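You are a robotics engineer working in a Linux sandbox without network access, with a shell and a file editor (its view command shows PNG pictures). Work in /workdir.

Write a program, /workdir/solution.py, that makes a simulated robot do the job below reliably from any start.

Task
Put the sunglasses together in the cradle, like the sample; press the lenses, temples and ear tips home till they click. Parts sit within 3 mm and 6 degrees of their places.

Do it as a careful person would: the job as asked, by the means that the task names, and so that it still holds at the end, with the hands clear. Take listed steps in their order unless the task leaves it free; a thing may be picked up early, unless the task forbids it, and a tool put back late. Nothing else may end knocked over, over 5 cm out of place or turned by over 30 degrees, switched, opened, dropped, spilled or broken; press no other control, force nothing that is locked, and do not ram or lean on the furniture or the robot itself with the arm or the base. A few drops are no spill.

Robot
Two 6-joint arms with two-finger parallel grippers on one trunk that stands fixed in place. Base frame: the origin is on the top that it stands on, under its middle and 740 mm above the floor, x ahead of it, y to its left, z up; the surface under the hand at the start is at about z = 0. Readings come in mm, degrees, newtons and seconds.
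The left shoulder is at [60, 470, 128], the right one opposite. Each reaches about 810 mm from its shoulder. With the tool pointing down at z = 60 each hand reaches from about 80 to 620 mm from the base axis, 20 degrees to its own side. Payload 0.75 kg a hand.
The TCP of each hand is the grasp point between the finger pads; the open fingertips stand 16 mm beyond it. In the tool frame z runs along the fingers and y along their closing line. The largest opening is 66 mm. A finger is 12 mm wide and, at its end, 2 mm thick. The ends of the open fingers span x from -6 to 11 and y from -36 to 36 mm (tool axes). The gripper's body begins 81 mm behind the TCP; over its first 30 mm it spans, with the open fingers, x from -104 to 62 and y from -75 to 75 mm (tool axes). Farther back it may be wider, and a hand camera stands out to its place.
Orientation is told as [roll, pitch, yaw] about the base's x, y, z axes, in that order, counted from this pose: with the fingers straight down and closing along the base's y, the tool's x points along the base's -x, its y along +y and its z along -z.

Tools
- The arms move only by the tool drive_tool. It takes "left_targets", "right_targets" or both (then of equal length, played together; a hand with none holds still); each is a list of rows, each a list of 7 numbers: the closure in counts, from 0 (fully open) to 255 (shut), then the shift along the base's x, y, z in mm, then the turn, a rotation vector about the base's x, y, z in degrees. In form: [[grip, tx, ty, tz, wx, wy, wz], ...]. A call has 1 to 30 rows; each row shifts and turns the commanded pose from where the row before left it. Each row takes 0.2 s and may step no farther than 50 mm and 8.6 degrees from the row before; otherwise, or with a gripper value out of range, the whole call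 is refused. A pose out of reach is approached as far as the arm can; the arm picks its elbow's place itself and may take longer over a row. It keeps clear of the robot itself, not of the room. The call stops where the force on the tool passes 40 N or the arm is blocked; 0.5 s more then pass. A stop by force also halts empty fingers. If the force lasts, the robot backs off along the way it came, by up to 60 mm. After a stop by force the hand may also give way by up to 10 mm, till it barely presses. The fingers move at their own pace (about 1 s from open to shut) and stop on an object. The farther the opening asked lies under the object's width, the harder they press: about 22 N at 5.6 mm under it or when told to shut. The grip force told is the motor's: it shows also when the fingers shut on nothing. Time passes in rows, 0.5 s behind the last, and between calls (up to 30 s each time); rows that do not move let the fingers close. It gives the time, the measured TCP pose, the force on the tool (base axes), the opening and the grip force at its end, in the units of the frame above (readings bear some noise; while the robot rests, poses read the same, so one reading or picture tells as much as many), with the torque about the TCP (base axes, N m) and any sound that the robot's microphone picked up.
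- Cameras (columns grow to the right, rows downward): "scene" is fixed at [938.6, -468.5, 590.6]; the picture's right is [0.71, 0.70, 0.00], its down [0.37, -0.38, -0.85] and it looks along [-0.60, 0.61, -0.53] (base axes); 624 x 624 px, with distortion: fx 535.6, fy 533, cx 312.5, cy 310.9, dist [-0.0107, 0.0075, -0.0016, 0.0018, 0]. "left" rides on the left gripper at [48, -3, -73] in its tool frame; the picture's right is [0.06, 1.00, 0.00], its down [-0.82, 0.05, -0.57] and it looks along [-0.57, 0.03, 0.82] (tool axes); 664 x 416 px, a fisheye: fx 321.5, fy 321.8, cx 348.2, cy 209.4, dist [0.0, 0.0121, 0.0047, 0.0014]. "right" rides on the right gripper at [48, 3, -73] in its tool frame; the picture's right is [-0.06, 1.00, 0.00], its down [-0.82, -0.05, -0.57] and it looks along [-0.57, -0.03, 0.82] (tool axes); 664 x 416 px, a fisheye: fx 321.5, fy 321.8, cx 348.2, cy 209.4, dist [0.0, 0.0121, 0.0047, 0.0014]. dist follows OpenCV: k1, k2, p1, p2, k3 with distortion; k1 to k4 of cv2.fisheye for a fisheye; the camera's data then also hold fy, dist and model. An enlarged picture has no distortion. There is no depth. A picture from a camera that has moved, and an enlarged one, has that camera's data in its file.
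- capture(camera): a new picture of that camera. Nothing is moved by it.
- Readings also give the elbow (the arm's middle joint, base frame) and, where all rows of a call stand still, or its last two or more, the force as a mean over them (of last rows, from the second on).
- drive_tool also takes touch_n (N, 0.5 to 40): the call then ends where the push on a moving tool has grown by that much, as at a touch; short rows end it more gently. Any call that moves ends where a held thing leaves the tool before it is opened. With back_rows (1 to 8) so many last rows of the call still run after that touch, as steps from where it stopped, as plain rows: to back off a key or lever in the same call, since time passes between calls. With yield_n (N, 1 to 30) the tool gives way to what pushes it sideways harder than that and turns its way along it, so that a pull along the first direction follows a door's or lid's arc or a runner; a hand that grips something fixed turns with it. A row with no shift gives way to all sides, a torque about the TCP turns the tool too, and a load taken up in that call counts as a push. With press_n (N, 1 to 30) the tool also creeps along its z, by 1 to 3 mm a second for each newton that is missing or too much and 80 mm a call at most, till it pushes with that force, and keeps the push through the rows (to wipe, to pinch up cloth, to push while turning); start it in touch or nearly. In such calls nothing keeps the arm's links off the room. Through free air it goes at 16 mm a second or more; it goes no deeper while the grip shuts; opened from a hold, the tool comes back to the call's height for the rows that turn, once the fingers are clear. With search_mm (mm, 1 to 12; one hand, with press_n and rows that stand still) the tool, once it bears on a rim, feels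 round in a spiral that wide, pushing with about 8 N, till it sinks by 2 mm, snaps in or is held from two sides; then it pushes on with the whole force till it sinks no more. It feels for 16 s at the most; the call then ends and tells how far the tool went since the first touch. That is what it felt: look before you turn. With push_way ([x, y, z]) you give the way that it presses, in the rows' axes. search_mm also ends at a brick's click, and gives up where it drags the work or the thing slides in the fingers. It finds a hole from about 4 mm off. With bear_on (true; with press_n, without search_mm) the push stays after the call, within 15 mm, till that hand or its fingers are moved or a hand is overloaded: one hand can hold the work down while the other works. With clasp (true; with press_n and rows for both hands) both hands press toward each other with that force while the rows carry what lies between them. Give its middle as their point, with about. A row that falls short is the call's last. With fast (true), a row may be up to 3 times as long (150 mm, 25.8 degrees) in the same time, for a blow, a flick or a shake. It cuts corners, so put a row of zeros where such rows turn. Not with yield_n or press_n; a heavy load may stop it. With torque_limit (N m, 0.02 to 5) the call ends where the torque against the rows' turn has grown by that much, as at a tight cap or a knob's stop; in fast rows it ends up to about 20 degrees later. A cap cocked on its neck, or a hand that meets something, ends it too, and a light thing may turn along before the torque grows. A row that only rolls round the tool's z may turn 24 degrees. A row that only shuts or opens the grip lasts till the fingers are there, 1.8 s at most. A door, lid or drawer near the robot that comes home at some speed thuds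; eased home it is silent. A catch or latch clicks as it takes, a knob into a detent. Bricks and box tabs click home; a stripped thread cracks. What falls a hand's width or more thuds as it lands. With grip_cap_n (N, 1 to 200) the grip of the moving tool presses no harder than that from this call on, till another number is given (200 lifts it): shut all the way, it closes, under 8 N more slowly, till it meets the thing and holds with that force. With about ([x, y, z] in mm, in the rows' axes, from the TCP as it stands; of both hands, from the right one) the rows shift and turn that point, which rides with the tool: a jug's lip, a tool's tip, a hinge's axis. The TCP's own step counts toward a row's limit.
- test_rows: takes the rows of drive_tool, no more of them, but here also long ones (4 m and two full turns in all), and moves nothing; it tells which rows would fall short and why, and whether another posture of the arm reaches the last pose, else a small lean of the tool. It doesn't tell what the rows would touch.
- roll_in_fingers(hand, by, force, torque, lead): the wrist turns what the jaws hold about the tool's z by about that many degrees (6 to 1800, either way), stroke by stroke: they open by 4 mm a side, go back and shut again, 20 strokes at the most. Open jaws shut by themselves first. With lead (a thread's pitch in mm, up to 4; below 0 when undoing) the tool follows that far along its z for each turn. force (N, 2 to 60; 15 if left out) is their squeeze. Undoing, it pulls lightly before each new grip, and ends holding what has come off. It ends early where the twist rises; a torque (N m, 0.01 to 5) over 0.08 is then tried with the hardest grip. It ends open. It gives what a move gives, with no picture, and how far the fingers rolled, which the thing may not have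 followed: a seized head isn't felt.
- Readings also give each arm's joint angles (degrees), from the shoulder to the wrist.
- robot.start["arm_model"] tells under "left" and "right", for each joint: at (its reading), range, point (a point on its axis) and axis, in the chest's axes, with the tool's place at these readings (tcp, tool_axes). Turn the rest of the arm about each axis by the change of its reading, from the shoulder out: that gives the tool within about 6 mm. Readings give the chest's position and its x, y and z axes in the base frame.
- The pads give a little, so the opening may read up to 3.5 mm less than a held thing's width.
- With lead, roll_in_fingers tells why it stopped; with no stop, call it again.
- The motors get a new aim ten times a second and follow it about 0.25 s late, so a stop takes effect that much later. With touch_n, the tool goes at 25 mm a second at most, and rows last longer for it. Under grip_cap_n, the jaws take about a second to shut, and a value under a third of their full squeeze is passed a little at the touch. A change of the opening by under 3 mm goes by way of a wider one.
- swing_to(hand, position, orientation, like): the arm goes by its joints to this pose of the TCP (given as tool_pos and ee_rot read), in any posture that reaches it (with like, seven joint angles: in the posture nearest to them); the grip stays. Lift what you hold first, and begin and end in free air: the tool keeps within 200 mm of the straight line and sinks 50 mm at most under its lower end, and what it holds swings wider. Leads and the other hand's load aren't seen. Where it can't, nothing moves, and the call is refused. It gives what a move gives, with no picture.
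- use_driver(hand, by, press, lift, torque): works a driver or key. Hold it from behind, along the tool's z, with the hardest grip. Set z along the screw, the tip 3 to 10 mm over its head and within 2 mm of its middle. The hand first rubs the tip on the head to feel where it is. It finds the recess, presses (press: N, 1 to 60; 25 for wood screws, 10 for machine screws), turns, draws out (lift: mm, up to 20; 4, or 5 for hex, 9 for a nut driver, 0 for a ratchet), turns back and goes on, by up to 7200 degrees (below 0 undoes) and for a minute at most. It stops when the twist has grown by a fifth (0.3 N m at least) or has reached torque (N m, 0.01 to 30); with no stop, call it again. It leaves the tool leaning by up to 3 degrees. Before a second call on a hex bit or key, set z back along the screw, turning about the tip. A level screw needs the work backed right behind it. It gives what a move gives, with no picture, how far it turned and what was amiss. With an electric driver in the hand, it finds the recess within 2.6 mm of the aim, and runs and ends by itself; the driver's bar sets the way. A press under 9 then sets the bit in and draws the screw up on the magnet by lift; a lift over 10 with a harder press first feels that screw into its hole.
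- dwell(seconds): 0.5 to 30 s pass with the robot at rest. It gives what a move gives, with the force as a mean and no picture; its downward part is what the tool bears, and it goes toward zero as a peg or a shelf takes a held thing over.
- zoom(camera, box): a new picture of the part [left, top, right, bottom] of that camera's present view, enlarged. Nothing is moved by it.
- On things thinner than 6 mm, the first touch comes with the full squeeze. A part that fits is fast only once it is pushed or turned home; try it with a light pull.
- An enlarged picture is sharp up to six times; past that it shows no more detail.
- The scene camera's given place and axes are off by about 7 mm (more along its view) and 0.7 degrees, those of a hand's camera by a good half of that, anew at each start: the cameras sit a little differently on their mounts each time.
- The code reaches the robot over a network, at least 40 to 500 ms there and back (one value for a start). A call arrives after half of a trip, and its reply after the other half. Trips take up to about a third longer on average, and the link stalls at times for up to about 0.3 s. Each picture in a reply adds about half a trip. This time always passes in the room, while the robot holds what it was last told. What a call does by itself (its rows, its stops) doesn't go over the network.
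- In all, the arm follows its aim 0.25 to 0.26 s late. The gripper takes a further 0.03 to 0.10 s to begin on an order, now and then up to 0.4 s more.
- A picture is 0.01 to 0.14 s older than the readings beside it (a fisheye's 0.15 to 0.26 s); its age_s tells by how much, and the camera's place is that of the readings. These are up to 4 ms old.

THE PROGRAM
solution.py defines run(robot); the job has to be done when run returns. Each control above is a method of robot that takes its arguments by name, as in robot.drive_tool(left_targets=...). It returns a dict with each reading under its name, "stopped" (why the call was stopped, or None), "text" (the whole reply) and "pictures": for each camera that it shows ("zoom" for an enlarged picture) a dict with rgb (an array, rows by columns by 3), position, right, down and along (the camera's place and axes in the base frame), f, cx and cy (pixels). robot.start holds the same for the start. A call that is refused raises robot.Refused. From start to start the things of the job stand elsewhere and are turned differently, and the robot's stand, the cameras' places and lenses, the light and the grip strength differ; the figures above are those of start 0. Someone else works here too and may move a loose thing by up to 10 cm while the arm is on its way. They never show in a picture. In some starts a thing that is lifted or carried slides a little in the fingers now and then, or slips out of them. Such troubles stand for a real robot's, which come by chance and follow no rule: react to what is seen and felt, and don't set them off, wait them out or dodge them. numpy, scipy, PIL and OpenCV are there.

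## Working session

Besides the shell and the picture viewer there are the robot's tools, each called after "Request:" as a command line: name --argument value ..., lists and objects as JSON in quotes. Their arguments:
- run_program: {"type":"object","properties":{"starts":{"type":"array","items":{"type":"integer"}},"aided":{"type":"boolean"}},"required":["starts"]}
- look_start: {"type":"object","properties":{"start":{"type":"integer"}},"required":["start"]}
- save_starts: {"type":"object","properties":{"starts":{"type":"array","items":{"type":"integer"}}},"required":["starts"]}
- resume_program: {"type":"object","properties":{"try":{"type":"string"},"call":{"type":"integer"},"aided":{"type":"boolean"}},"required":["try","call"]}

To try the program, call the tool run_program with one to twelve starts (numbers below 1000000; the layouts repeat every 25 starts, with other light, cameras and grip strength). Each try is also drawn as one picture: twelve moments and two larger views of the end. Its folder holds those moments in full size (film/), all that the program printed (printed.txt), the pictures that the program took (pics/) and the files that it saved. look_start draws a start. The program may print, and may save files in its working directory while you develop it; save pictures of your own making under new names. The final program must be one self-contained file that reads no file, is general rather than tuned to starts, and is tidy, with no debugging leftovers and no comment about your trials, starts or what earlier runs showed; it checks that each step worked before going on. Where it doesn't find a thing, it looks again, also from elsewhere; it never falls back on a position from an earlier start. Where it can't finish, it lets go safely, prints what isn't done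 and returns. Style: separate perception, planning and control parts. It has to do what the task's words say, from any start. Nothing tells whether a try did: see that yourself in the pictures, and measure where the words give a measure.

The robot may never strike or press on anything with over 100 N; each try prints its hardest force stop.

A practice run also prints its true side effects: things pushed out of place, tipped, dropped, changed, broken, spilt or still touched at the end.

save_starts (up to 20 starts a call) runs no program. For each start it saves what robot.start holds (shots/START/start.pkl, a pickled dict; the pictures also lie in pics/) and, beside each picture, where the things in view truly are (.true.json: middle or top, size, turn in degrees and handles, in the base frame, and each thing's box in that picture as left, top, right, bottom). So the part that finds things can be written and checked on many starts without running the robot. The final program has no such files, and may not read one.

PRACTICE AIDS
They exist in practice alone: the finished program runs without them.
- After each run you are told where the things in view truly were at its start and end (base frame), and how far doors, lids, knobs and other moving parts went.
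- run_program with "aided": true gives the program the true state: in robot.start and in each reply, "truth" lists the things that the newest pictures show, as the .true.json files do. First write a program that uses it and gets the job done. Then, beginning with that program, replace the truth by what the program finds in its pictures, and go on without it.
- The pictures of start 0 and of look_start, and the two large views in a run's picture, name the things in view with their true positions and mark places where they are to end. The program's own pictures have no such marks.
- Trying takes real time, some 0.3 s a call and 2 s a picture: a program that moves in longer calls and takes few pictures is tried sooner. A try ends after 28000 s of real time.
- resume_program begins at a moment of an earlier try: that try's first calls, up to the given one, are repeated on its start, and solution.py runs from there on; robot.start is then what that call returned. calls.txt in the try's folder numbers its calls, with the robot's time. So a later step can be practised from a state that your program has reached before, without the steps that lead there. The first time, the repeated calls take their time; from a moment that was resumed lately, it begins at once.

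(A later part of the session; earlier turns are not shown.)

View /tmp/m0.jpg

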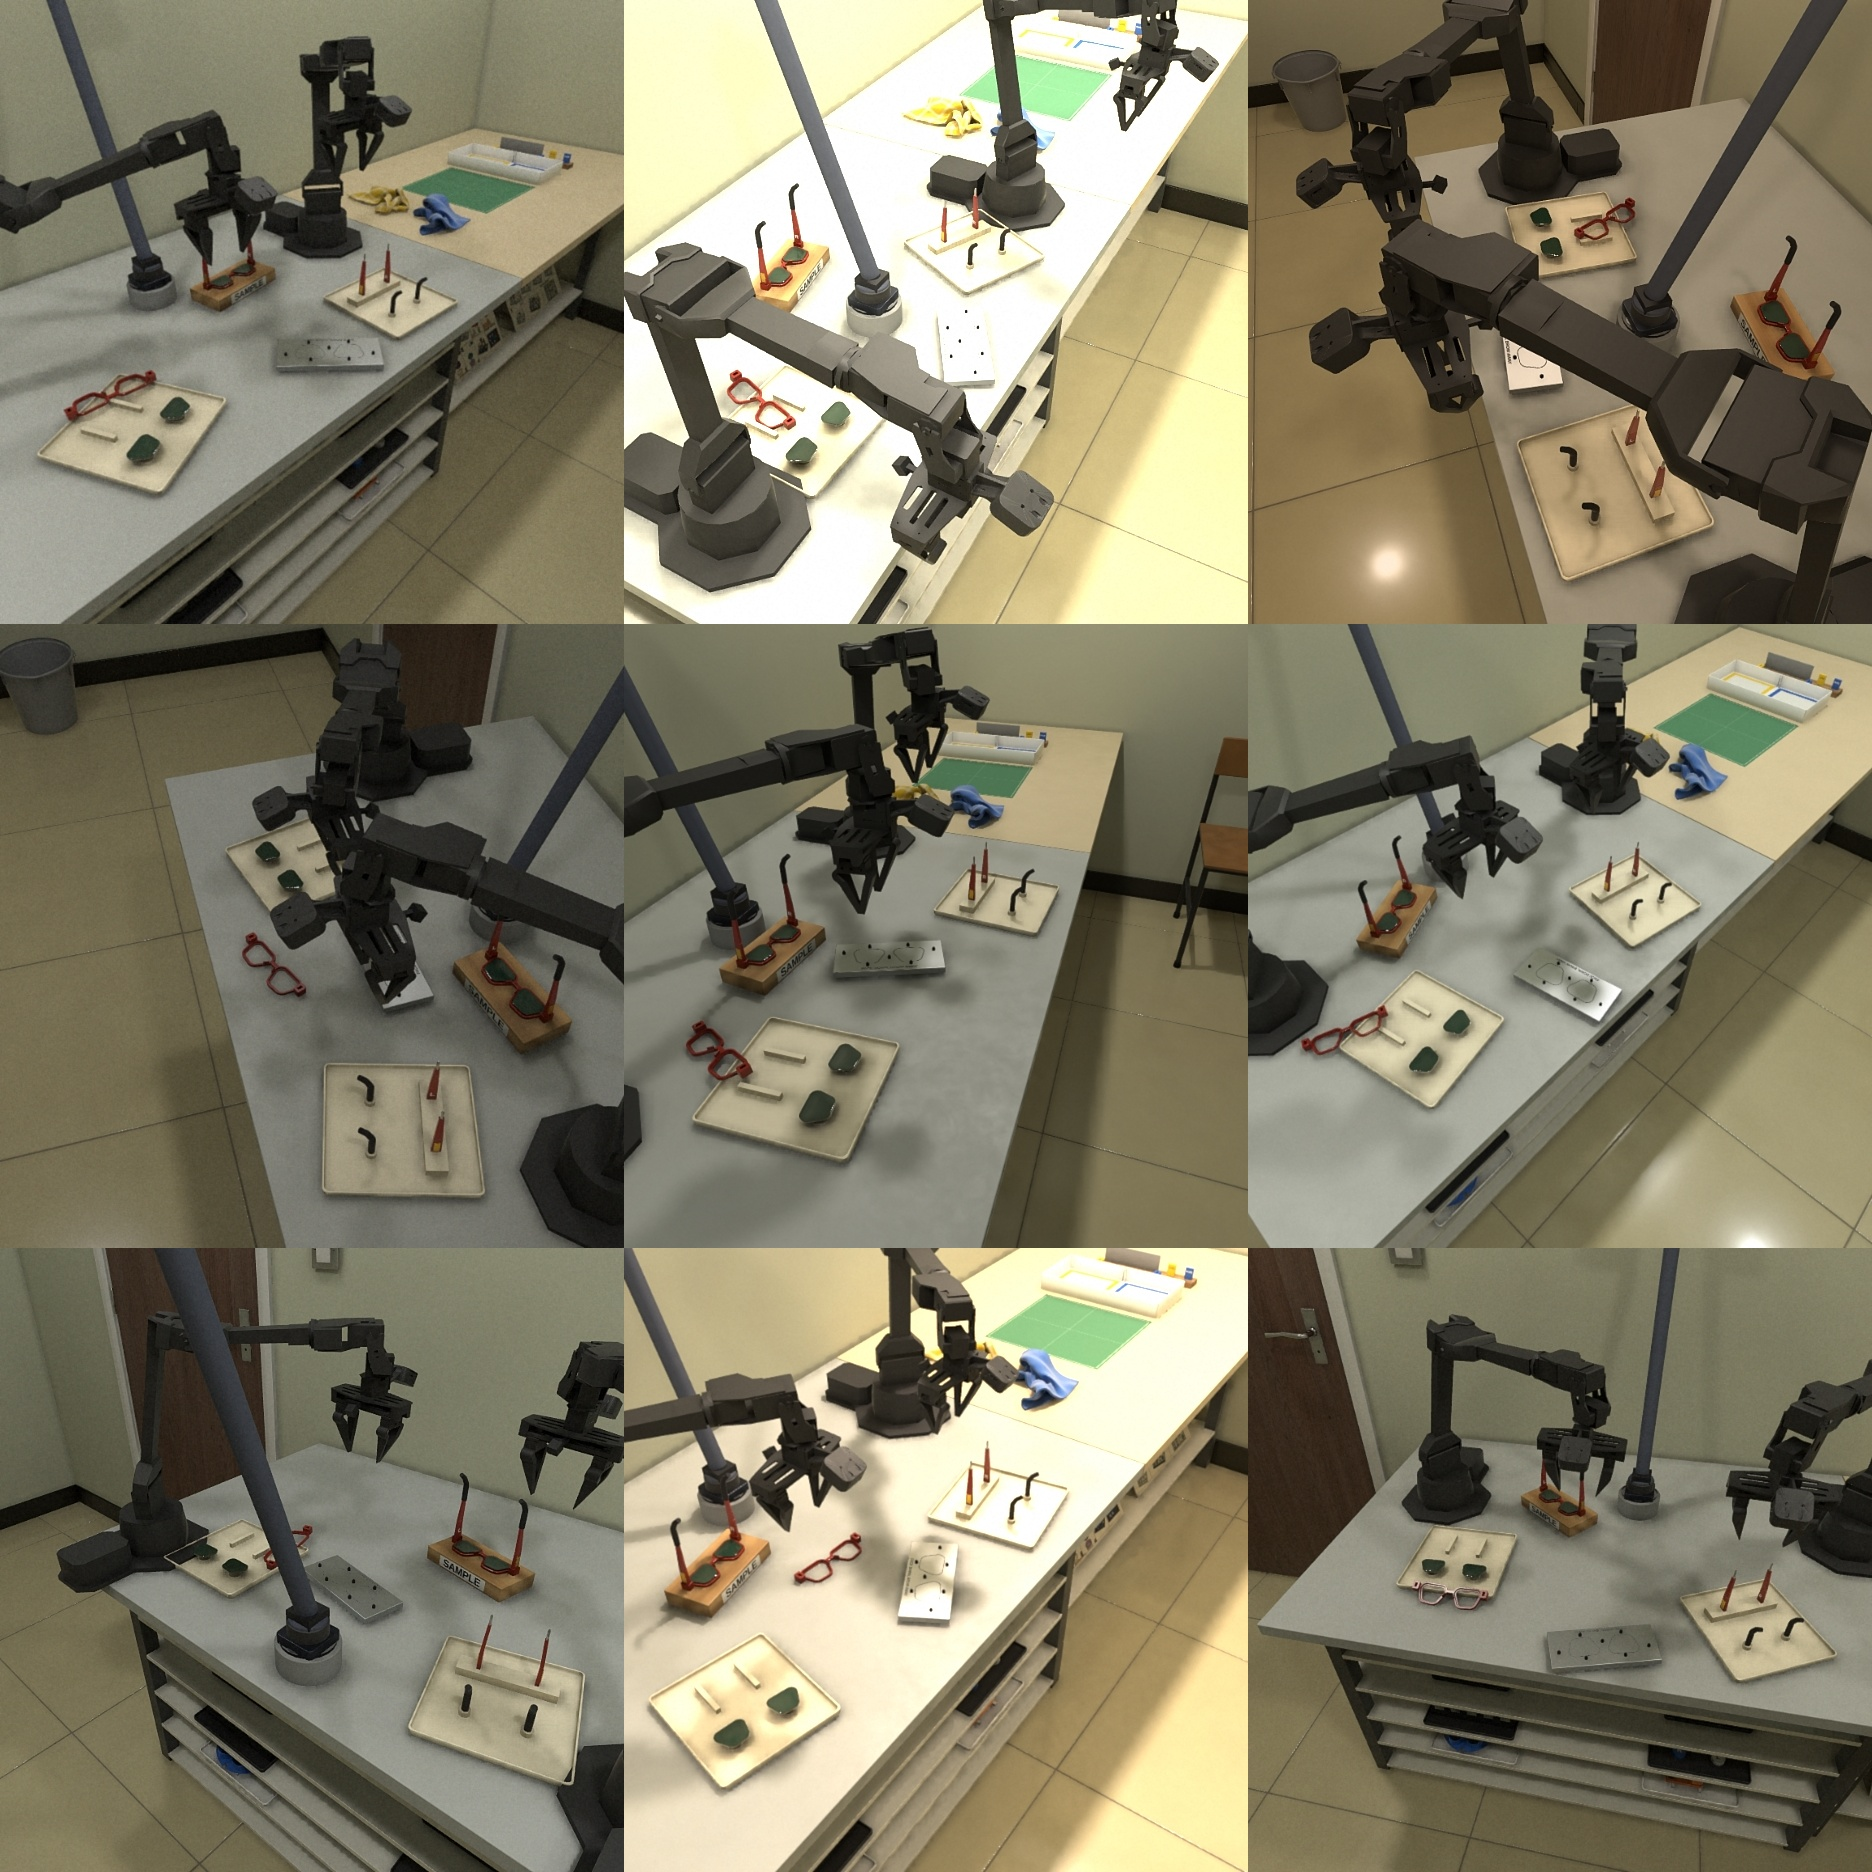

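View /tmp/m1.jpg

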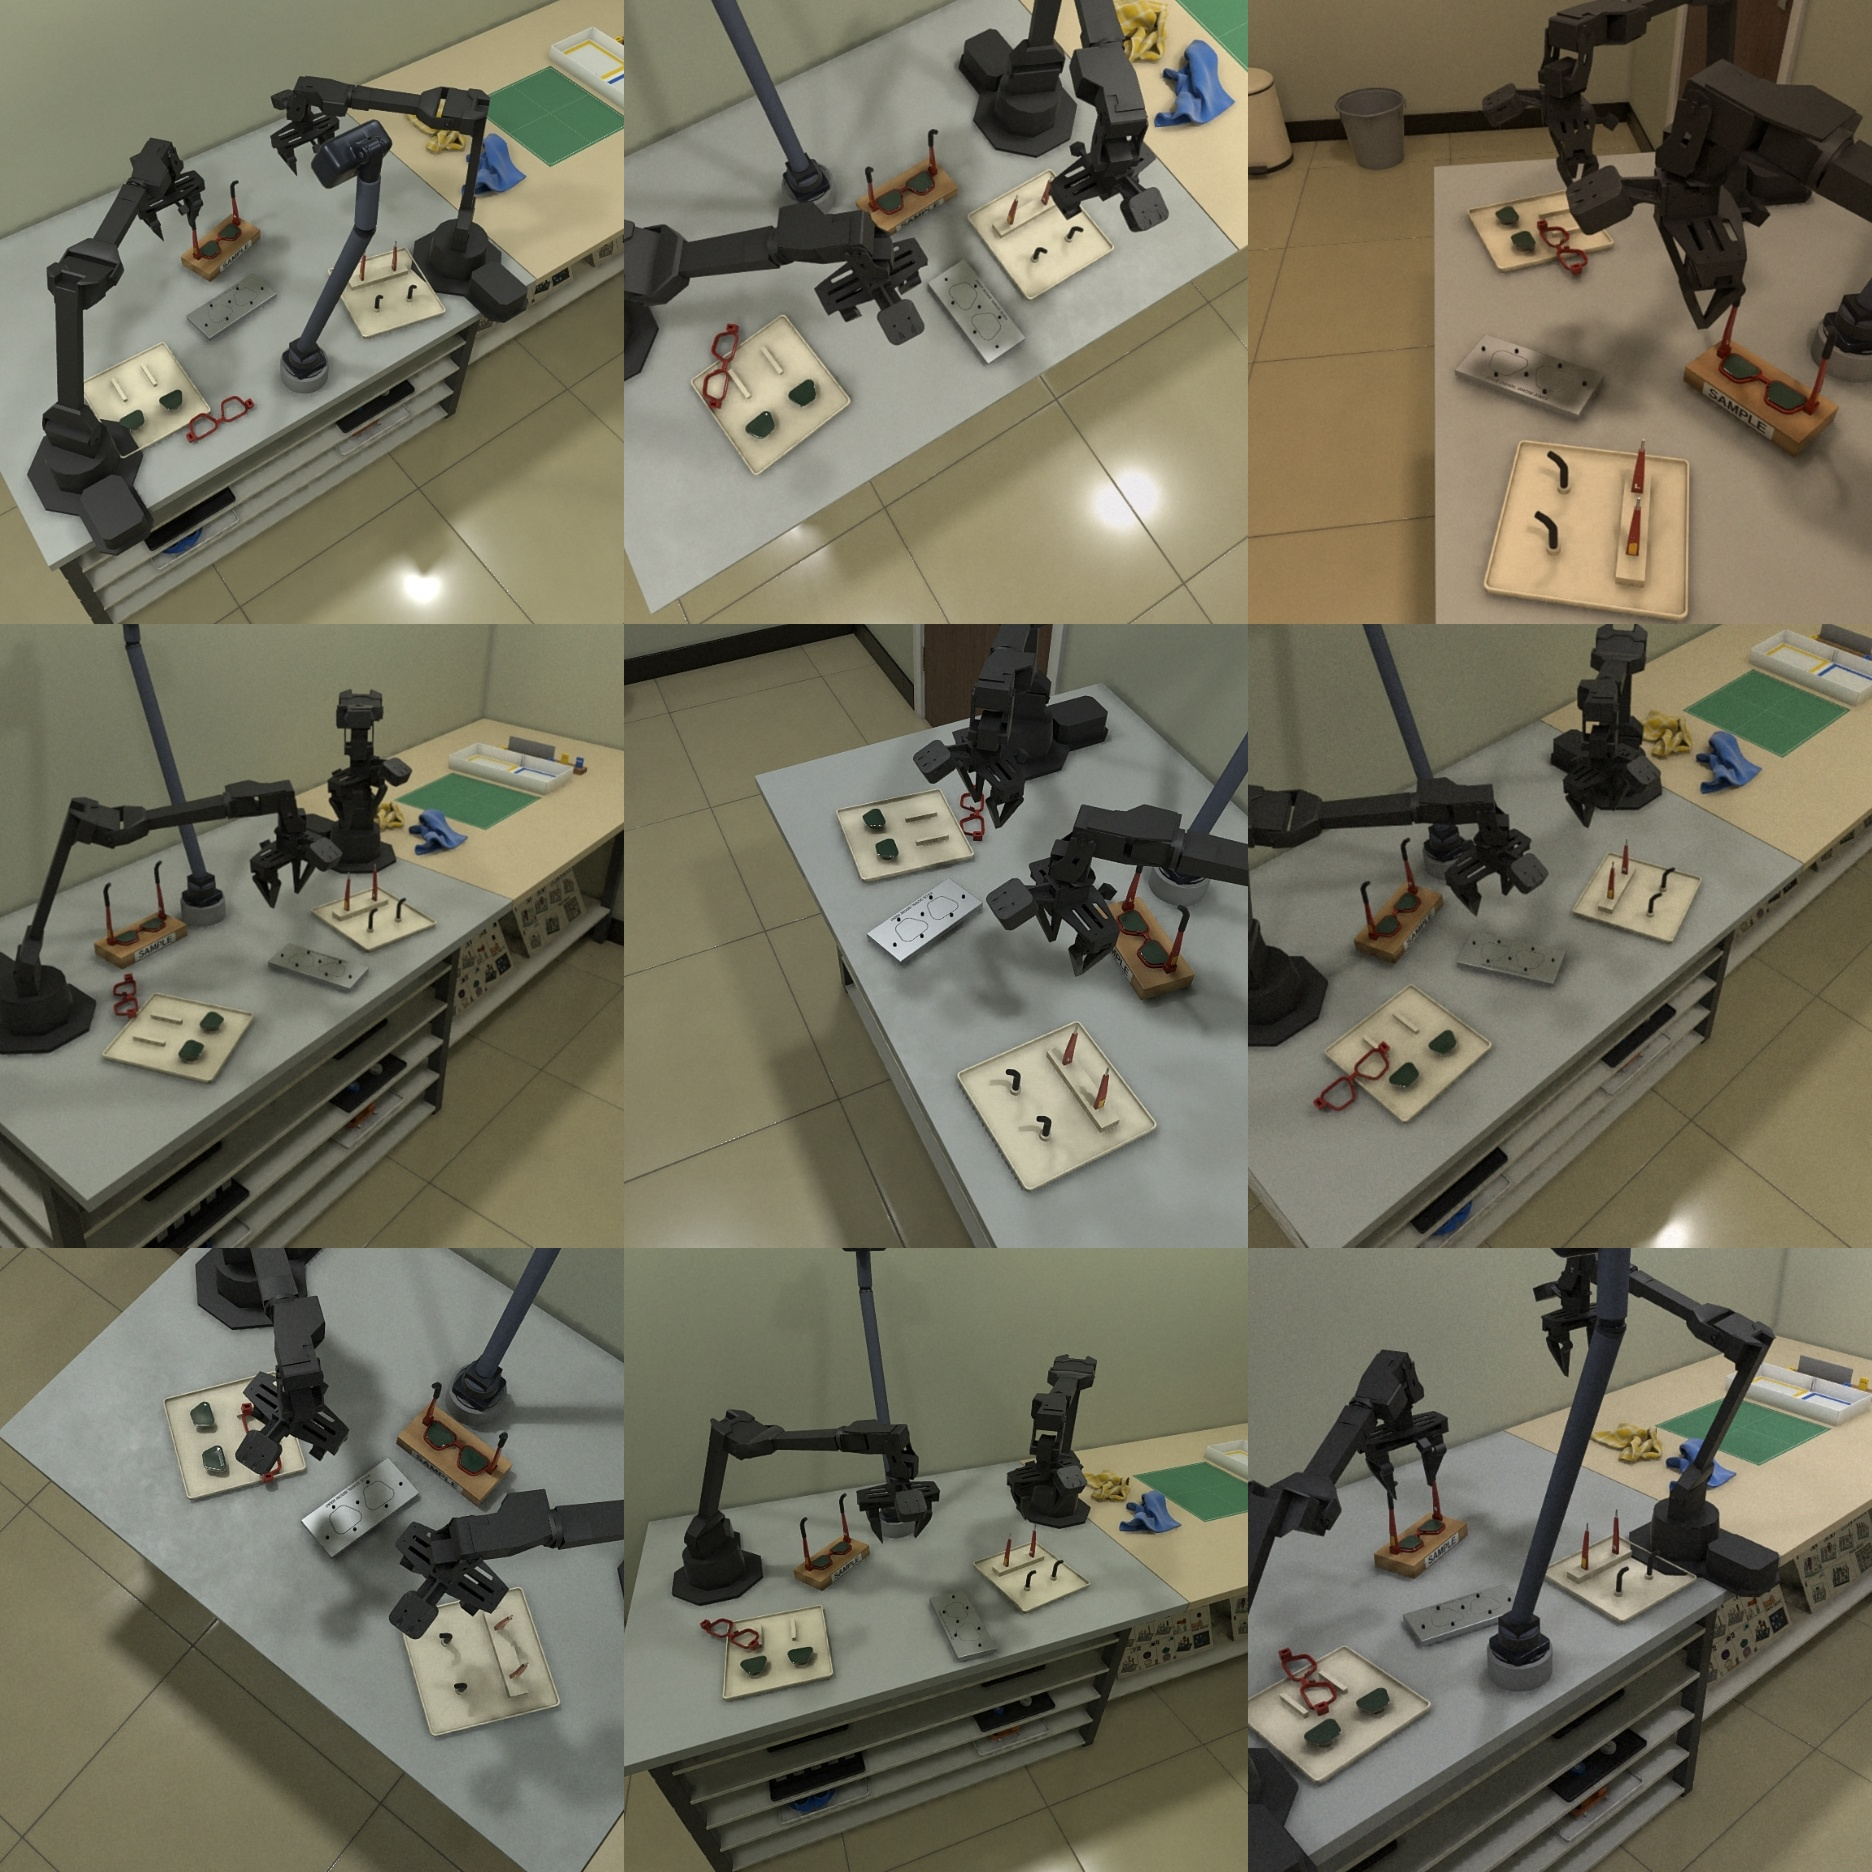

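View /tmp/m2.jpg

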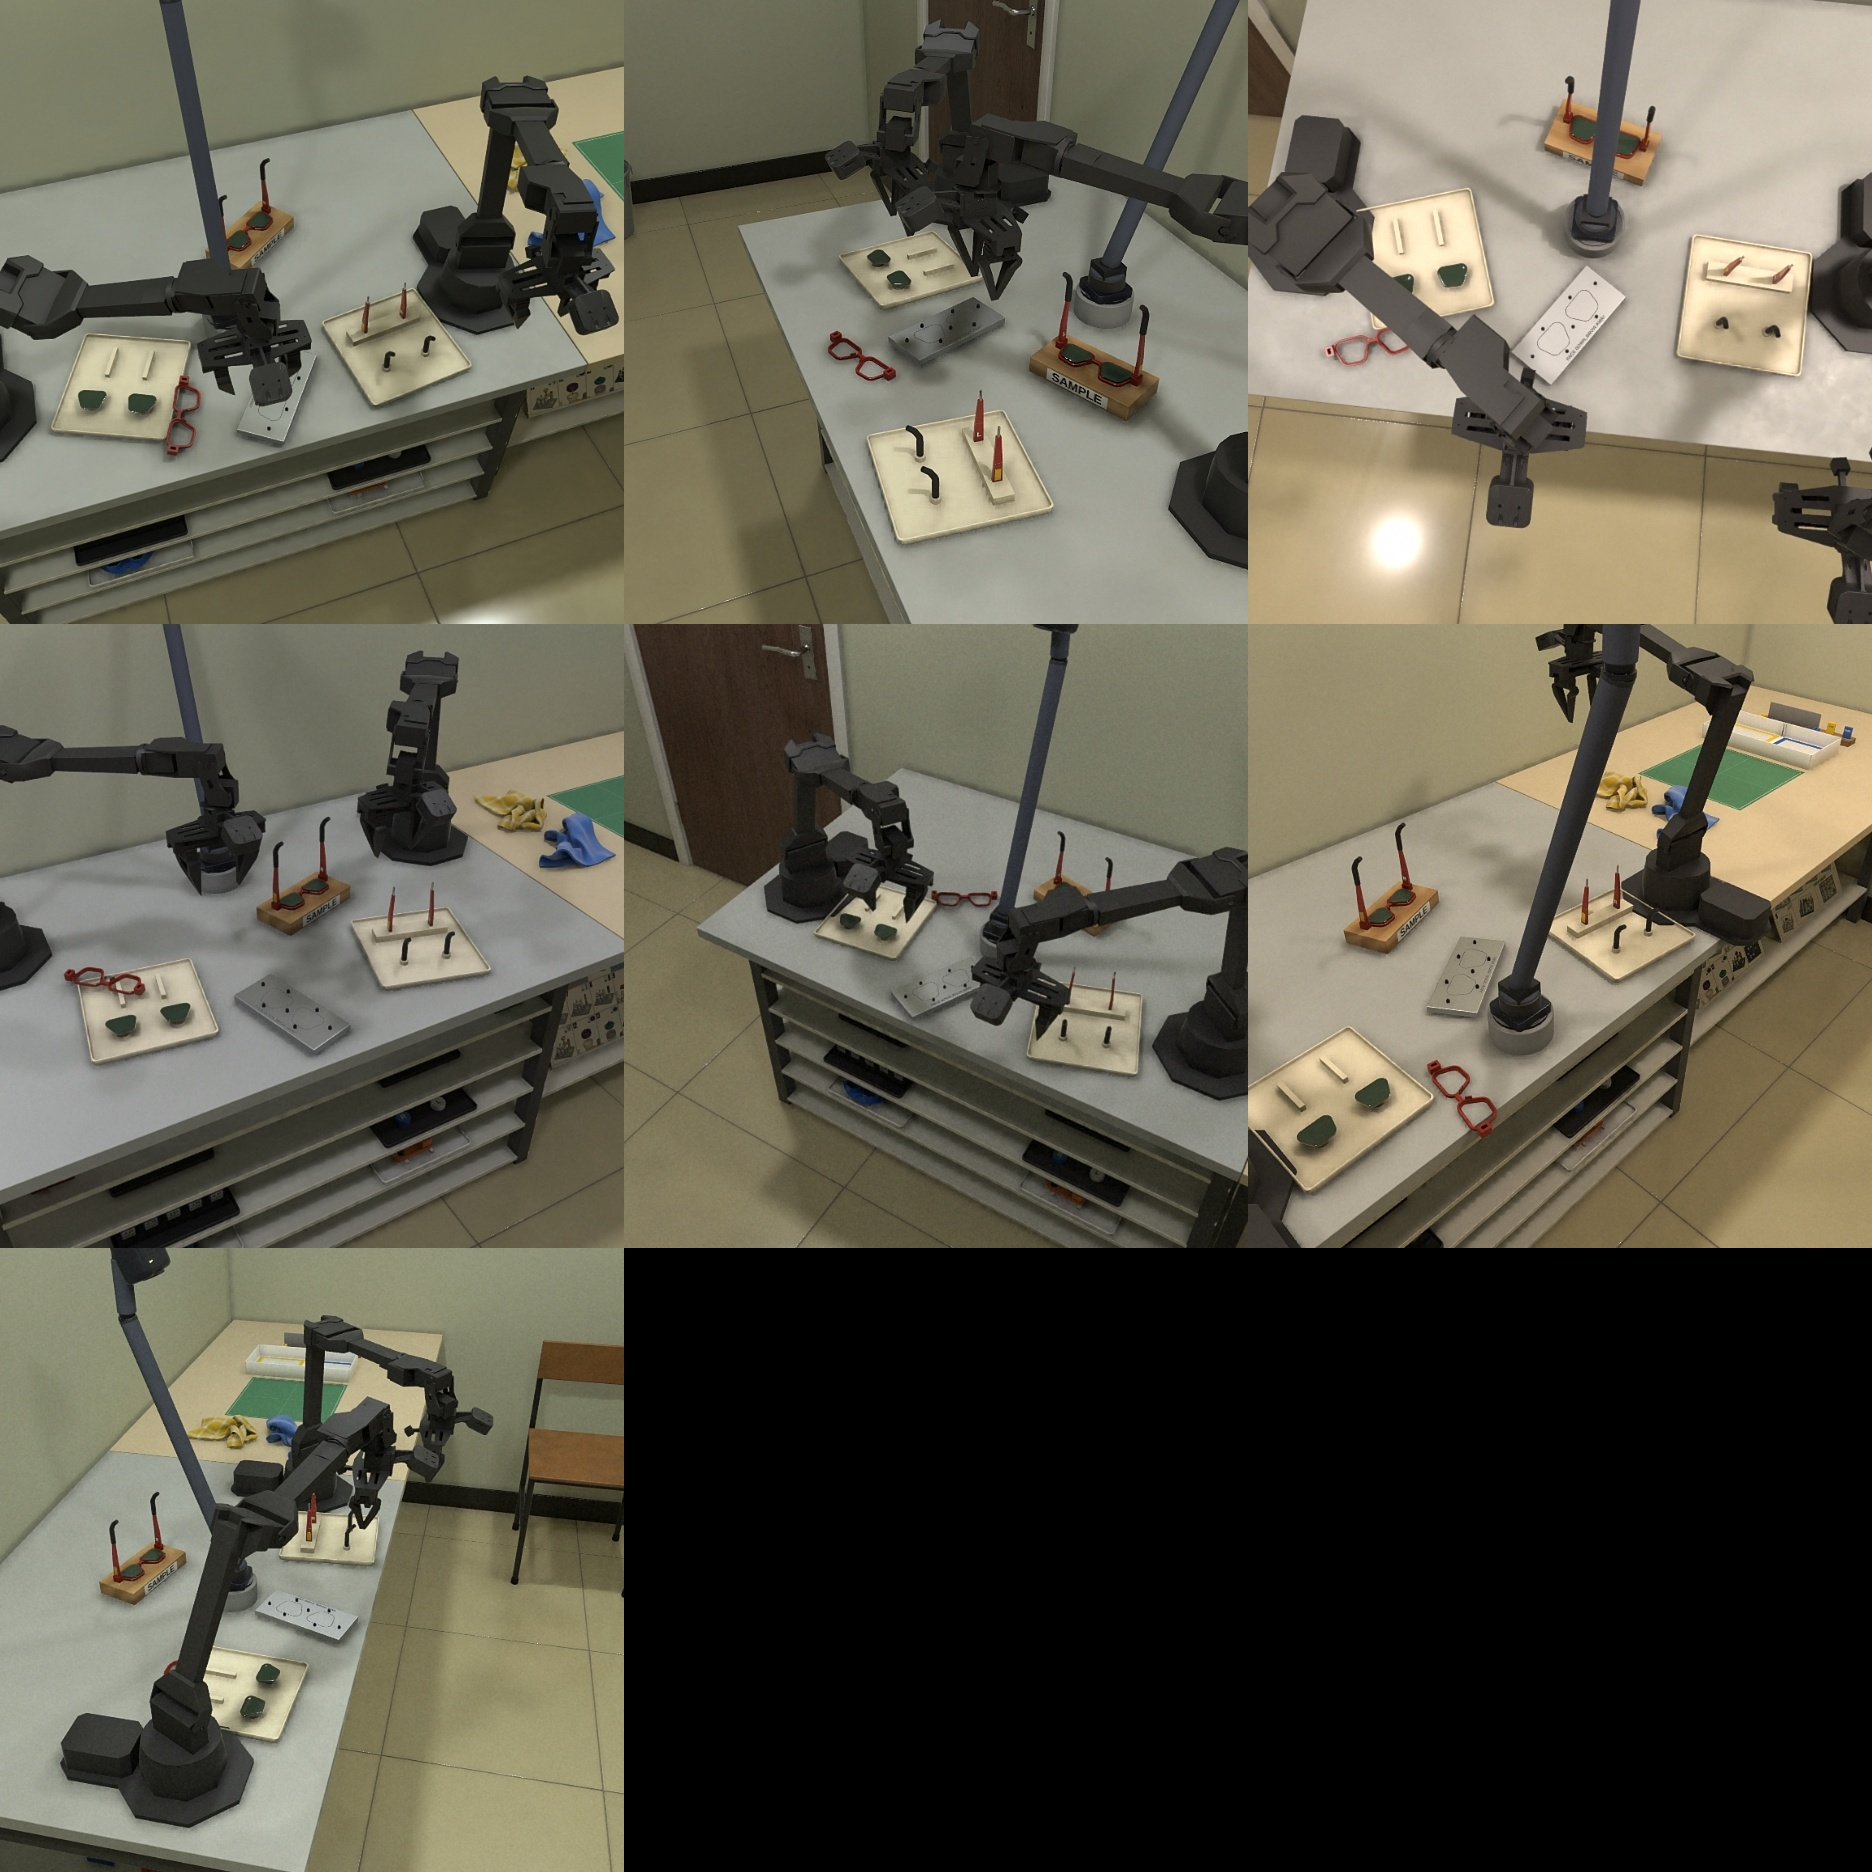

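```bash
cd /workdir; cat > solution.py <<'E'
import numpy as np, os, sys, time, pickle
def run(robot):
    st=robot.start
    print(st['truth'] if 'truth' in st else None)
    print([m for m in dir(robot) if not m.startswith('_')])
    p=st['pictures']['scene']
    for t in st['truth']:
        if 'size' not in t: continue
        d=np.array(t['centre'])-p['position']
        z=d@p['along']; u=p['cx']+p['f']*(d@p['right'])/z; v=p['cy']+p['f']*(d@p['down'])/z
        h=max(max(t['size'])*0.65*p['f']/z,40)
        if t['name'] in ('frame cradle','sunglasses frame','mounted sample','job tray'):
            t0=time.time()
            r=robot.zoom(camera='scene',box=[int(u-h),int(v-h),int(u+h),int(v+h)])
            print(t['name'],time.time()-t0,r['text'],{k:(v if k!='rgb' else v.shape) for k,v in r['pictures']['zoom'].items()},list(r.keys()))
    t0=time.time()
    r=robot.drive_tool(left_targets=[[0,0,0,10,0,0,0]])
    print(time.time()-t0,r['text'],list(r.keys()),list(r['pictures']))
    t0=time.time()
    r=robot.zoom(camera='left',box=[200,50,500,350])
    print(time.time()-t0,r['text'],{k:(v if k!='rgb' else v.shape) for k,v in r['pictures']['zoom'].items()})
    t0=time.time()
    r=robot.zoom(camera='left',box=[100,50,600,250])
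    print(time.time()-t0,r['text'],{k:(v if k!='rgb' else v.shape) for k,v in r['pictures']['zoom'].items()})
    t0=time.time()
    r=robot.capture(camera='left')
    print(time.time()-t0,r['text'],{k:(v if k!='rgb' else v.shape) for k,v in r['pictures']['left'].items()})
    r=robot.test_rows(left_targets=[[0,0,0,10,0,0,170]])
    print(r)
E
```

```text
(no output)
```

Request:
run_program --starts '[19]' --aided true

```text
start 19: the program ran to its end; ended at 1 s after 10 calls; force stops 0; side effects: none; picture: runs/003_start19/film.png
truly, at the start (base frame, mm): frame cradle middle [277.0, -45.0, 11.0], turned -163.0 degrees; sunglasses frame middle [443.0, -30.0, 7.0], turned 112.0 degrees; left tinted lens middle [305.0, -211.0, 19.0], turned 96.0 degrees; right tinted lens middle [315.0, -299.0, 19.0], turned 96.0 degrees; left temple middle [346.0, 231.0, 62.0], turned 83.0 degrees; right temple middle [355.0, 309.0, 62.0], turned 83.0 degrees; ear tip middle [438.0, 220.0, 41.0], turned 83.0 degrees; ear tip middle [447.0, 299.0, 41.0], turned 83.0 degrees; job tray middle [395.0, 265.0, 14.0], turned 83.0 degrees; job tray middle [266.0, -260.0, 8.0], turned 96.0 degrees; mounted sample middle [117.0, 160.0, 90.0], turned 116.0 degrees
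truly, at the end (base frame, mm): frame cradle middle [277.0, -45.0, 11.0], turned -163.0 degrees; sunglasses frame middle [443.0, -30.0, 7.0], turned 112.0 degrees; left tinted lens middle [305.0, -211.0, 19.0], turned 96.0 degrees; right tinted lens middle [315.0, -299.0, 19.0], turned 96.0 degrees; left temple middle [346.0, 231.0, 62.0], turned 83.0 degrees; right temple middle [355.0, 309.0, 62.0], turned 83.0 degrees; ear tip middle [438.0, 220.0, 41.0], turned 83.0 degrees; ear tip middle [447.0, 299.0, 41.0], turned 83.0 degrees; job tray middle [266.0, -260.0, 8.0], turned 96.0 degrees; job tray middle [395.0, 265.0, 14.0], turned 83.0 degrees; mounted sample middle [117.0, 160.0, 90.0], turned 116.0 degrees
159.6, 326.1]), 'right': array([-0.0531,  0.9984,  0.02  ]), 'down': array([0.8262, 0.0327, 0.5624]), 'along': array([ 0.5608,  0.0464, -0.8267]), 'f': 305.2, 'cx': 328.1, 'cy': 413.6, 'age_s': 0.212, 'rgb': (664, 664, 3)}
1.28212308883667 taken {'position': array([266.5, 159.6, 326.1]), 'right': array([-0.0531,  0.9984,  0.02  ]), 'down': array([0.8262, 0.0327, 0.5624]), 'along': array([ 0.5608,  0.0464, -0.8267]), 'f': 321.5, 'cx': 348.2, 'cy': 209.4, 'fy': 321.8, 'dist': array([0.    , 0.0121, 0.0047, 0.0014]), 'model': 'fisheye', 'age_s': 0.192, 'rgb': (416, 664, 3)}
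{'stopped': None, 'text': 'left hand would fall short: row 1 (row 1: joint 6 at its end (1 is at the shoulder); short by 3.0 mm and 44.0 degrees; another posture of the arm reaches the last pose)', 'left hand would fall short': 'row 1 (row 1: joint 6 at its end (1 is at the shoulder); short by 3.0 mm and 44.0 degrees; another posture of the arm reaches the last pose)', 'truth': [{'name': 'frame cradle', 'centre': [277.0, -45.0, 11.0], 'size': [190.0, 84.0, 21.0], 'yaw': -163.0, 'tilt': 0, 'foot_top_z': [0.0, 21.0]}, {'name': 'sunglasses frame', 'centre': [443.0, -30.0, 7.0], 'size': [150.0, 46.0, 13.0], 'yaw': 112.0, 'tilt': 0, 'foot_top_z': [0.0, 13.0]}, {'name': 'left tinted lens', 'centre': [305.0, -211.0, 19.0], 'size': [49.0, 38.0, 5.0], 'yaw': 96.0, 'tilt': 0, 'foot_top_z': [16.0, 21.0]}, {'name': 'right tinted lens', 'centre': [315.0, -299.0, 19.0], 'size': [49.0, 38.0, 5.0], 'yaw': 96.0, 'tilt': 0, 'foot_top_z': [16.0, 21.0]}, {'name': 'left temple', 'centre': [346.0, 231.0, 62.0], 'size': [9.0, 14.0, 102.0], 'yaw': 83.0, 'tilt': 0, 'foot_top_z': [11.0, 113.0]}, {'name': 'right temple', 'centre': [355.0, 309.0, 62.0], 'size': [9.0, 14.0, 102.0], 'yaw': 83.0, 'tilt': 0, 'foot_top_z': [11.0, 113.0]}, {'name': 'ear tip', 'centre': [438.0, 220.0, 41.0], 'size': [10.0, 25.0, 58.0], 'yaw': 83.0, 'tilt': 0, 'foot_top_z': [12.0, 70.0]}, {'name': 'ear tip', 'centre': [447.0, 299.0, 41.0], 'size': [10.0, 25.0, 58.0], 'yaw': 83.0, 'tilt': 0, 'foot_top_z': [12.0, 70.0]}, {'name': 'job tray', 'centre': [266.0, -260.0, 8.0], 'size': [200.0, 210.0, 16.0], 'yaw': 96.0, 'tilt': 0, 'foot_top_z': [0.0, 16.0]}, {'name': 'job tray', 'centre': [395.0, 265.0, 14.0], 'size': [200.0, 210.0, 28.0], 'yaw': 83.0, 'tilt': 0, 'foot_top_z': [0.0, 28.0]}, {'name': 'mounted sample', 'centre': [117.0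, 160.0, 90.0], 'size': [180.0, 90.0, 179.0], 'yaw': 116.0, 'tilt': 0, 'foot_top_z': [0.0, 179.0]}], 'pictures': {}}
```

```bash
cd /workdir; ls -R runs/003_start19; cut -c1-700 runs/003_start19/printed.txt | sed -n 2,32p; cat runs/003_start19/calls.txt
```

```text
runs/003_start19:
calls.txt
film
film.png
pics
printed.txt
solution.py

runs/003_start19/film:
00_0s.png
01_0s.png
02_0s.png
03_0s.png
04_0s.png
05_0s.png
06_1s.png
07_1s.png
08_1s.png
09_1s.png
10_1s.png
11_1s.png

runs/003_start19/pics:
000_left.json
000_left.png
000_right.json
000_right.png
000_scene.json
000_scene.png
001_zoom.json
001_zoom.png
002_zoom.json
002_zoom.png
003_zoom.json
003_zoom.png
004_zoom.json
004_zoom.png
005_zoom.json
005_zoom.png
007_zoom.json
007_zoom.png
008_zoom.json
008_zoom.png
009_left.json
009_left.png
['Refused', 'start']
frame cradle 1.3600666522979736 4.22 times; it has an f, cx and cy of its own {'position': array([714.8, 993.8, 821.1]), 'right': array([-0.9293,  0.3694,  0.    ]), 'down': array([ 0.2096,  0.5273, -0.8234]), 'along': array([-0.3042, -0.7652, -0.5674]), 'f': 3487.4, 'cx': 257.1, 'cy': 245.7, 'age_s': 0.102, 'rgb': (624, 624, 3)} ['stopped', 'text', '4.22 times; it has an f, cx and cy of its own', 'truth', 'pictures']
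sunglasses frame 0.8959324359893799 5.08 times; it has an f, cx and cy of its own {'position': array([714.8, 993.8, 821.1]), 'right': array([-0.9293,  0.3694,  0.    ]), 'down': array([ 0.2096,  0.5273, -0.8234]), 'along': array([-0.3042, -0.7652, -0.5674]), 'f': 4198.8, 'cx': 711.5, 'cy': 80.9, 'age_s': 0.049, 'rgb': (624, 624, 3)} ['stopped', 'text', '5.08 times; it has an f, cx and cy of its own', 'truth', 'pictures']
job tray 0.8979752063751221 3.05 times; it has an f, cx and cy of its own {'position': array([714.8, 993.8, 821.1]), 'right': array([-0.9293,  0.3694,  0.    ]), 'down': array([ 0.2096,  0.5273, -0.8234]), 'along': array([-0.3042, -0.7652, -0.5674]), 'f': 2517.9, 'cx': 251.6, 'cy': -172.1, 'age_s': 0.063, 'rgb': (624, 624, 3)} ['stopped', 'text', '3.05 times; it has an f, cx and cy of its own', 'truth', 'pictures']
job tray 0.9484930038452148 4.30 times; it has an f, cx and cy of its own {'position': array([714.8, 993.8, 821.1]), 'right': array([-0.9293,  0.3694,  0.    ]), 'down': array([ 0.2096,  0.5273, -0.8234]), 'along': array([-0.3042, -0.7652, -0.5674]), 'f': 3553.9, 'cx': 419.7, 'cy': 510.2, 'age_s': 0.066, 'rgb': (624, 624, 3)} ['stopped', 'text', '4.30 times; it has an f, cx and cy of its own', 'truth', 'pictures']
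mounted sample 0.8958098888397217 3.97 times; it has an f, cx and cy of its own {'position': array([714.8, 993.8, 821.1]), 'right': array([-0.9293,  0.3694,  0.    ]), 'down': array([ 0.2096,  0.5273, -0.8234]), 'along': array([-0.3042, -0.7652, -0.5674]), 'f': 3283.3, 'cx': -343.6, 'cy': 215.3, 'age_s': 0.09, 'rgb': (624, 624, 3)} ['stopped', 'text', '3.97 times; it has an f, cx and cy of its own', 'truth', 'pictures']
0.7206079959869385 t: 1.2
left_tool_pos: [313.0, 163.8, 252.7]
left_ee_rot: [1.1, 0.9, -0.3]
left_ft_force: [-5.4, 5.8, -3.6]
left_ft_torque: [-0.05, 0.0, -0.02]
left_gripper_width: 66.0
left_finger_force: 0.0
left_joint angles: [50.4, 8.7, 0.0, 74.2, 0.0, 98.5, 50.1]
left_elbow: [126.0, 390.0, 416.0]
right_tool_pos: [337.7, -97.0, 211.3]
right_ee_rot: [-0.9, 0.7, 0.4]
right_ft_force: [1.9, 2.3, 1.8]
right_ft_torque: [-0.01, 0.03, 0.02]
right_gripper_width: 66.0
right_finger_force: 0.0
right_joint angles: [53.3, 22.6, 0.0, 61.9, 0.1, 96.7, 52.9]
right_elbow: [162.1, -332.9, 382.0]
left joints allow a turn about the tool's z of: [220.0, -120.0]
chest position: [0.1, 0.1, 128.0]
chest axes: [[1.0, 0.0, 0.0], [0.0, 1.0, 0.0], [0.0, 0.0, 1.0]] ['stopped', 'text', 't', 'left_tool_pos', 'left_ee_rot', 'left_ft_force', 'left_ft_torque', 'left_gripper_width', 'left_finger_force', 'left_joint angles', 'left_elbow', 'right_tool_pos', 'right_ee_rot', 'right_ft_force', 'right_ft_torque', 'right_gripper_width', 'right_finger_force', 'right_joint angles', 'right_elbow', "left joints allow a turn about the tool's z of", 'chest position', 'chest axes', 'truth', 'pictures'] []
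1.4493632316589355 1.87 times; it has an f, cx and cy of its own {'position': array([266.5, 159.6, 326. ]), 'right': array([-0.0531,  0.9984,  0.02  ]), 'down': array([0.8262, 0.0327, 0.5624]), 'along': array([ 0.5608,  0.0464, -0.8267]), 'f': 601.0, 'cx': 327.1, 'cy': 356.0, 'age_s': 0.222, 'rgb': (664, 664, 3)}
1.5799479484558105 0.95 times; it has an f, cx and cy of its own {'position': array([266.5, 159.6, 326.1]), 'right': array([-0.0531,  0.9984,  0.02  ]), 'down': array([0.8262, 0.0327, 0.5624]), 'along': array([ 0.5608,  0.0464, -0.8267]), 'f': 305.2, 'cx': 328.1, 'cy': 413.6, 'age_s': 0.212, 'rgb': (664, 664, 3)}
1.28212308883667 taken {'position': array([266.5, 159.6, 326.1]), 'right': array([-0.0531,  0.9984,  0.02  ]), 'down': array([0.8262, 0.0327, 0.5624]), 'along': array([ 0.5608,  0.0464, -0.8267]), 'f': 321.5, 'cx': 348.2, 'cy': 209.4, 'fy': 321.8, 'dist': array([0.    , 0.0121, 0.0047, 0.0014]), 'model': 'fisheye', 'age_s': 0.192, 'rgb': (416, 664, 3)}
{'stopped': None, 'text': 'left hand would fall short: row 1 (row 1: joint 6 at its end (1 is at the shoulder); short by 3.0 mm and 44.0 degrees; another posture of the arm reaches the last pose)', 'left hand would fall short': 'row 1 (row 1: joint 6 at its end (1 is at the shoulder); short by 3.0 mm and 44.0 degrees; another posture of the arm reaches the last pose)', 'truth': [{'name': 'frame cradle', 'centre': [277.0, -45.0, 11.0], 'size': [190.0, 84.0, 21.0], 'yaw': -163.0, 'tilt': 0, 'foot_top_z': [0.0, 21.0]}, {'name': 'sunglasses frame', 'centre': [443.0, -30.0, 7.0], 'size': [150.0, 46.0, 13.0], 'yaw': 112.0, 'tilt': 0, 'foot_top_z': [0.0, 13.0]}, {'name': 'left tinted lens', 'centre
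1 0.1 s zoom
2 0.1 s zoom
3 0.2 s zoom
4 0.3 s zoom
5 0.4 s zoom
6 1.2 s drive_tool
7 1.2 s zoom
8 1.3 s zoom
9 1.4 s capture
10 1.5 s test_rows
```

```bash
cd /workdir; mkdir -p dev; cat > dev/mont.py <<'E'
#!/usr/bin/env python3
import sys,cv2,numpy as np
# mont.py out cols size files...
out=sys.argv[1]; cols=int(sys.argv[2]); sz=int(sys.argv[3]); ims=[]
for f in sys.argv[4:]:
    i=cv2.imread(f)
    if i is None: continue
    s=sz/i.shape[1]; i=cv2.resize(i,None,fx=s,fy=s,interpolation=cv2.INTER_AREA if s<1 else cv2.INTER_CUBIC)
    cv2.putText(i,f.split('/')[-1][:-4],(3,14),0,0.5,(0,255,255),1)
    ims.append(i)
rows=[]
for r in range(0,len(ims),cols):
    sub=ims[r:r+cols]; h=max(i.shape[0] for i in sub)
    row=np.zeros((h,sz*cols,3),np.uint8)
    for k,i in enumerate(sub): row[:i.shape[0],k*sz:k*sz+min(sz,i.shape[1])]=i[:,:sz]
    rows.append(row)
cv2.imwrite(out,np.vstack(rows))
E
chmod +x dev/mont.py; dev/mont.py /tmp/m.jpg 3 624 runs/003_start19/pics/00[1-7]_zoom.png
```

```text
(no output)
```

View /tmp/m.jpg

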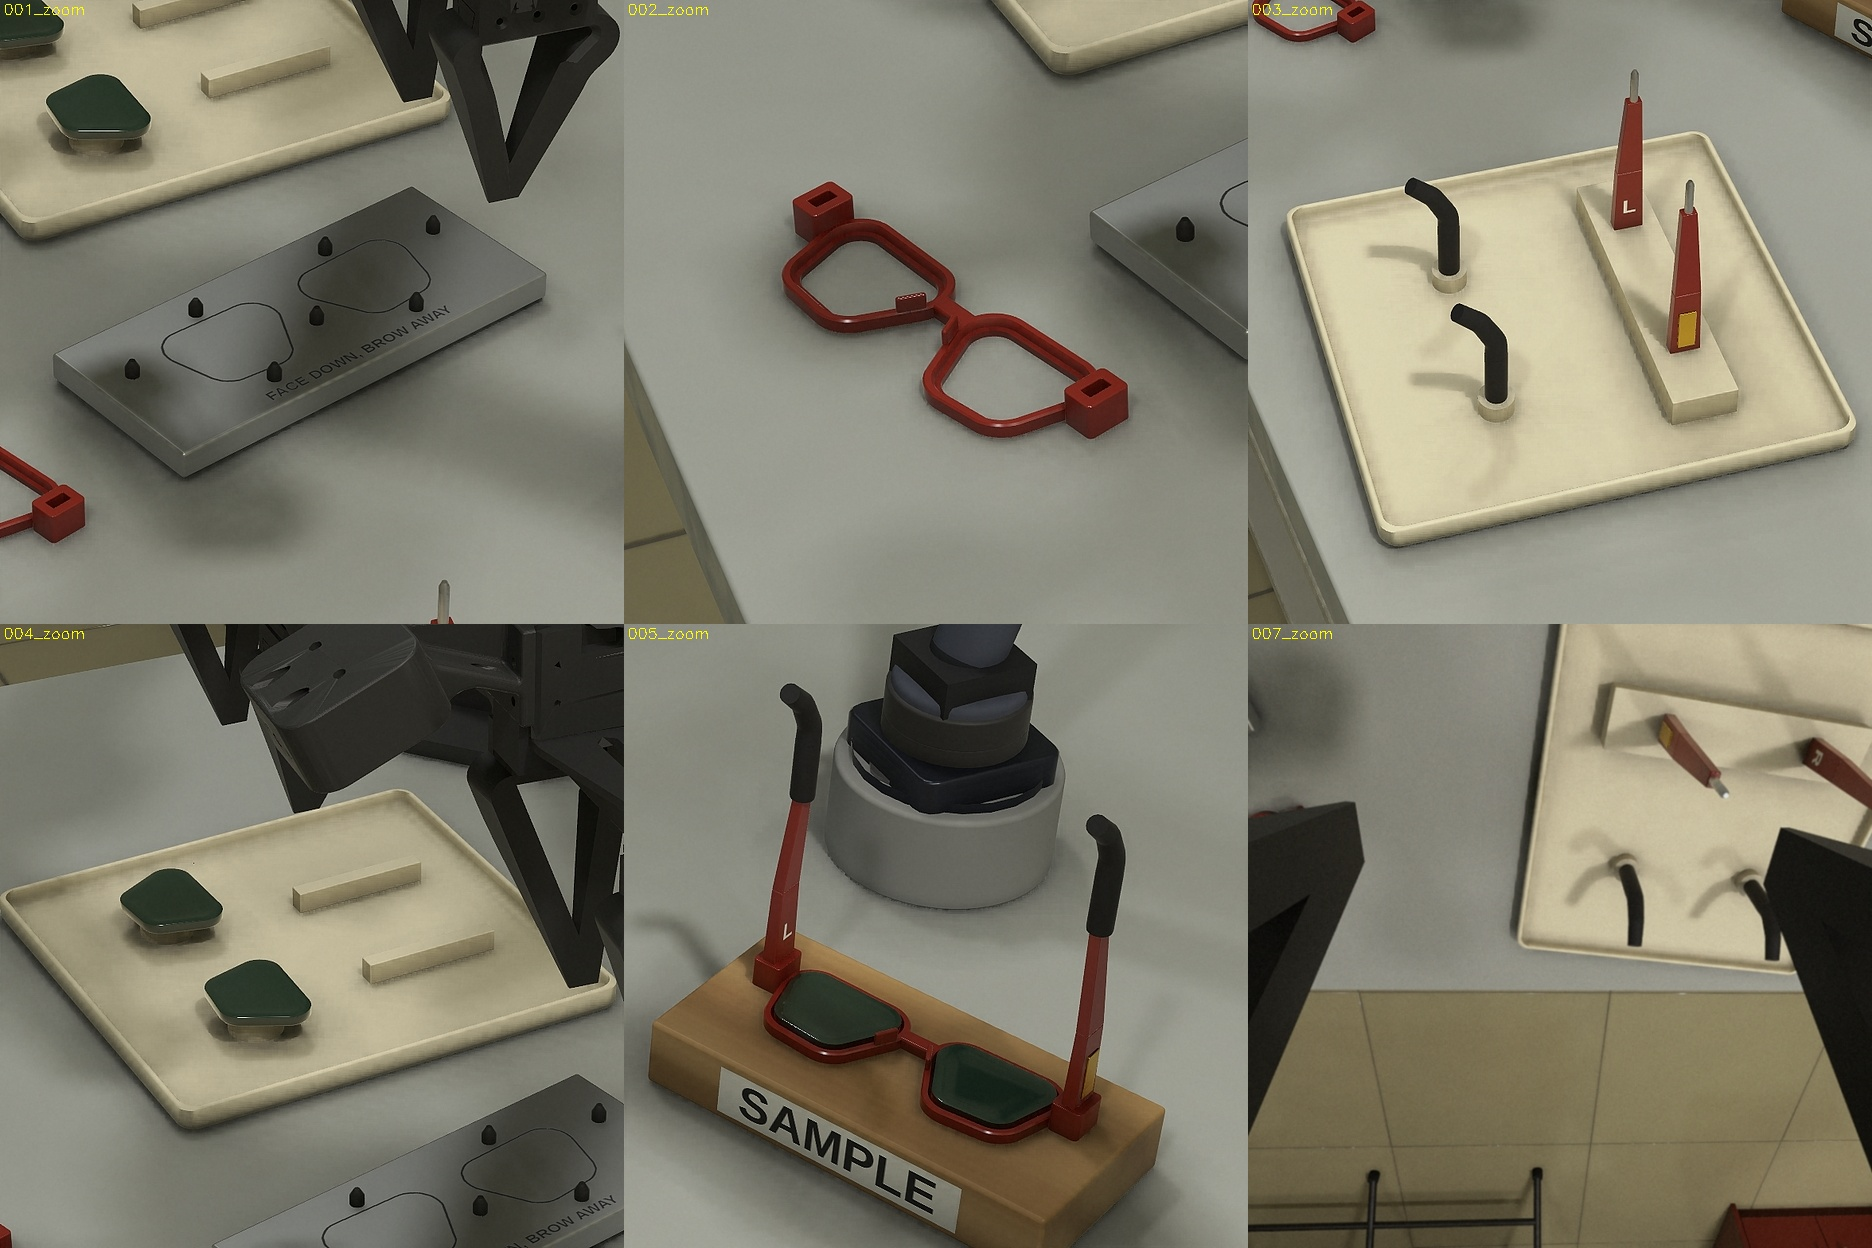

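```bash
cd /workdir; cat > solution.py <<'E'
import numpy as np, os, sys, time, pickle
def run(robot):
    st=robot.start
    log=[]
    cmd=np.zeros(6)
    def go(rows,**k):
        nonlocal cmd
        r=robot.drive_tool(right_targets=[[0]+list(map(float,x)) for x in rows],**k)
        cmd=cmd+np.sum(rows,0)
        show(r,rows)
        return r
    def show(r,rows):
        r={k:v for k,v in r.items() if k not in('truth','pictures')}
        log.append((rows,r))
        print(r['t'],np.round(cmd,1),np.round(np.array(r['right_tool_pos'])-st['right_tool_pos'],1),r['right_ee_rot'],r['right_joint angles'],r['right_ft_force'],r['stopped'])
    show(st,[])
    Z=[0]*6
    go([Z]);go([Z])
    go([[0,0,-25,0,0,0]]*4)
    go([Z]);go([Z]); show(robot.dwell(seconds=5),[]); show(robot.dwell(seconds=10),[])
    for ax in range(3):
        for sg,n in((1,8),(-1,16),(1,8)):
            for i in range(n):
                d=[0]*6; d[ax]=sg*1.0
                go([d])
    for ax in range(3,6):
        for sg,n in((1,5),(-1,10),(1,5)):
            for i in range(n):
                d=[0]*6; d[ax]=sg*0.7
                go([d])
    pickle.dump(log,open('log.pkl','wb'))
E
```

```text
(no output)
```

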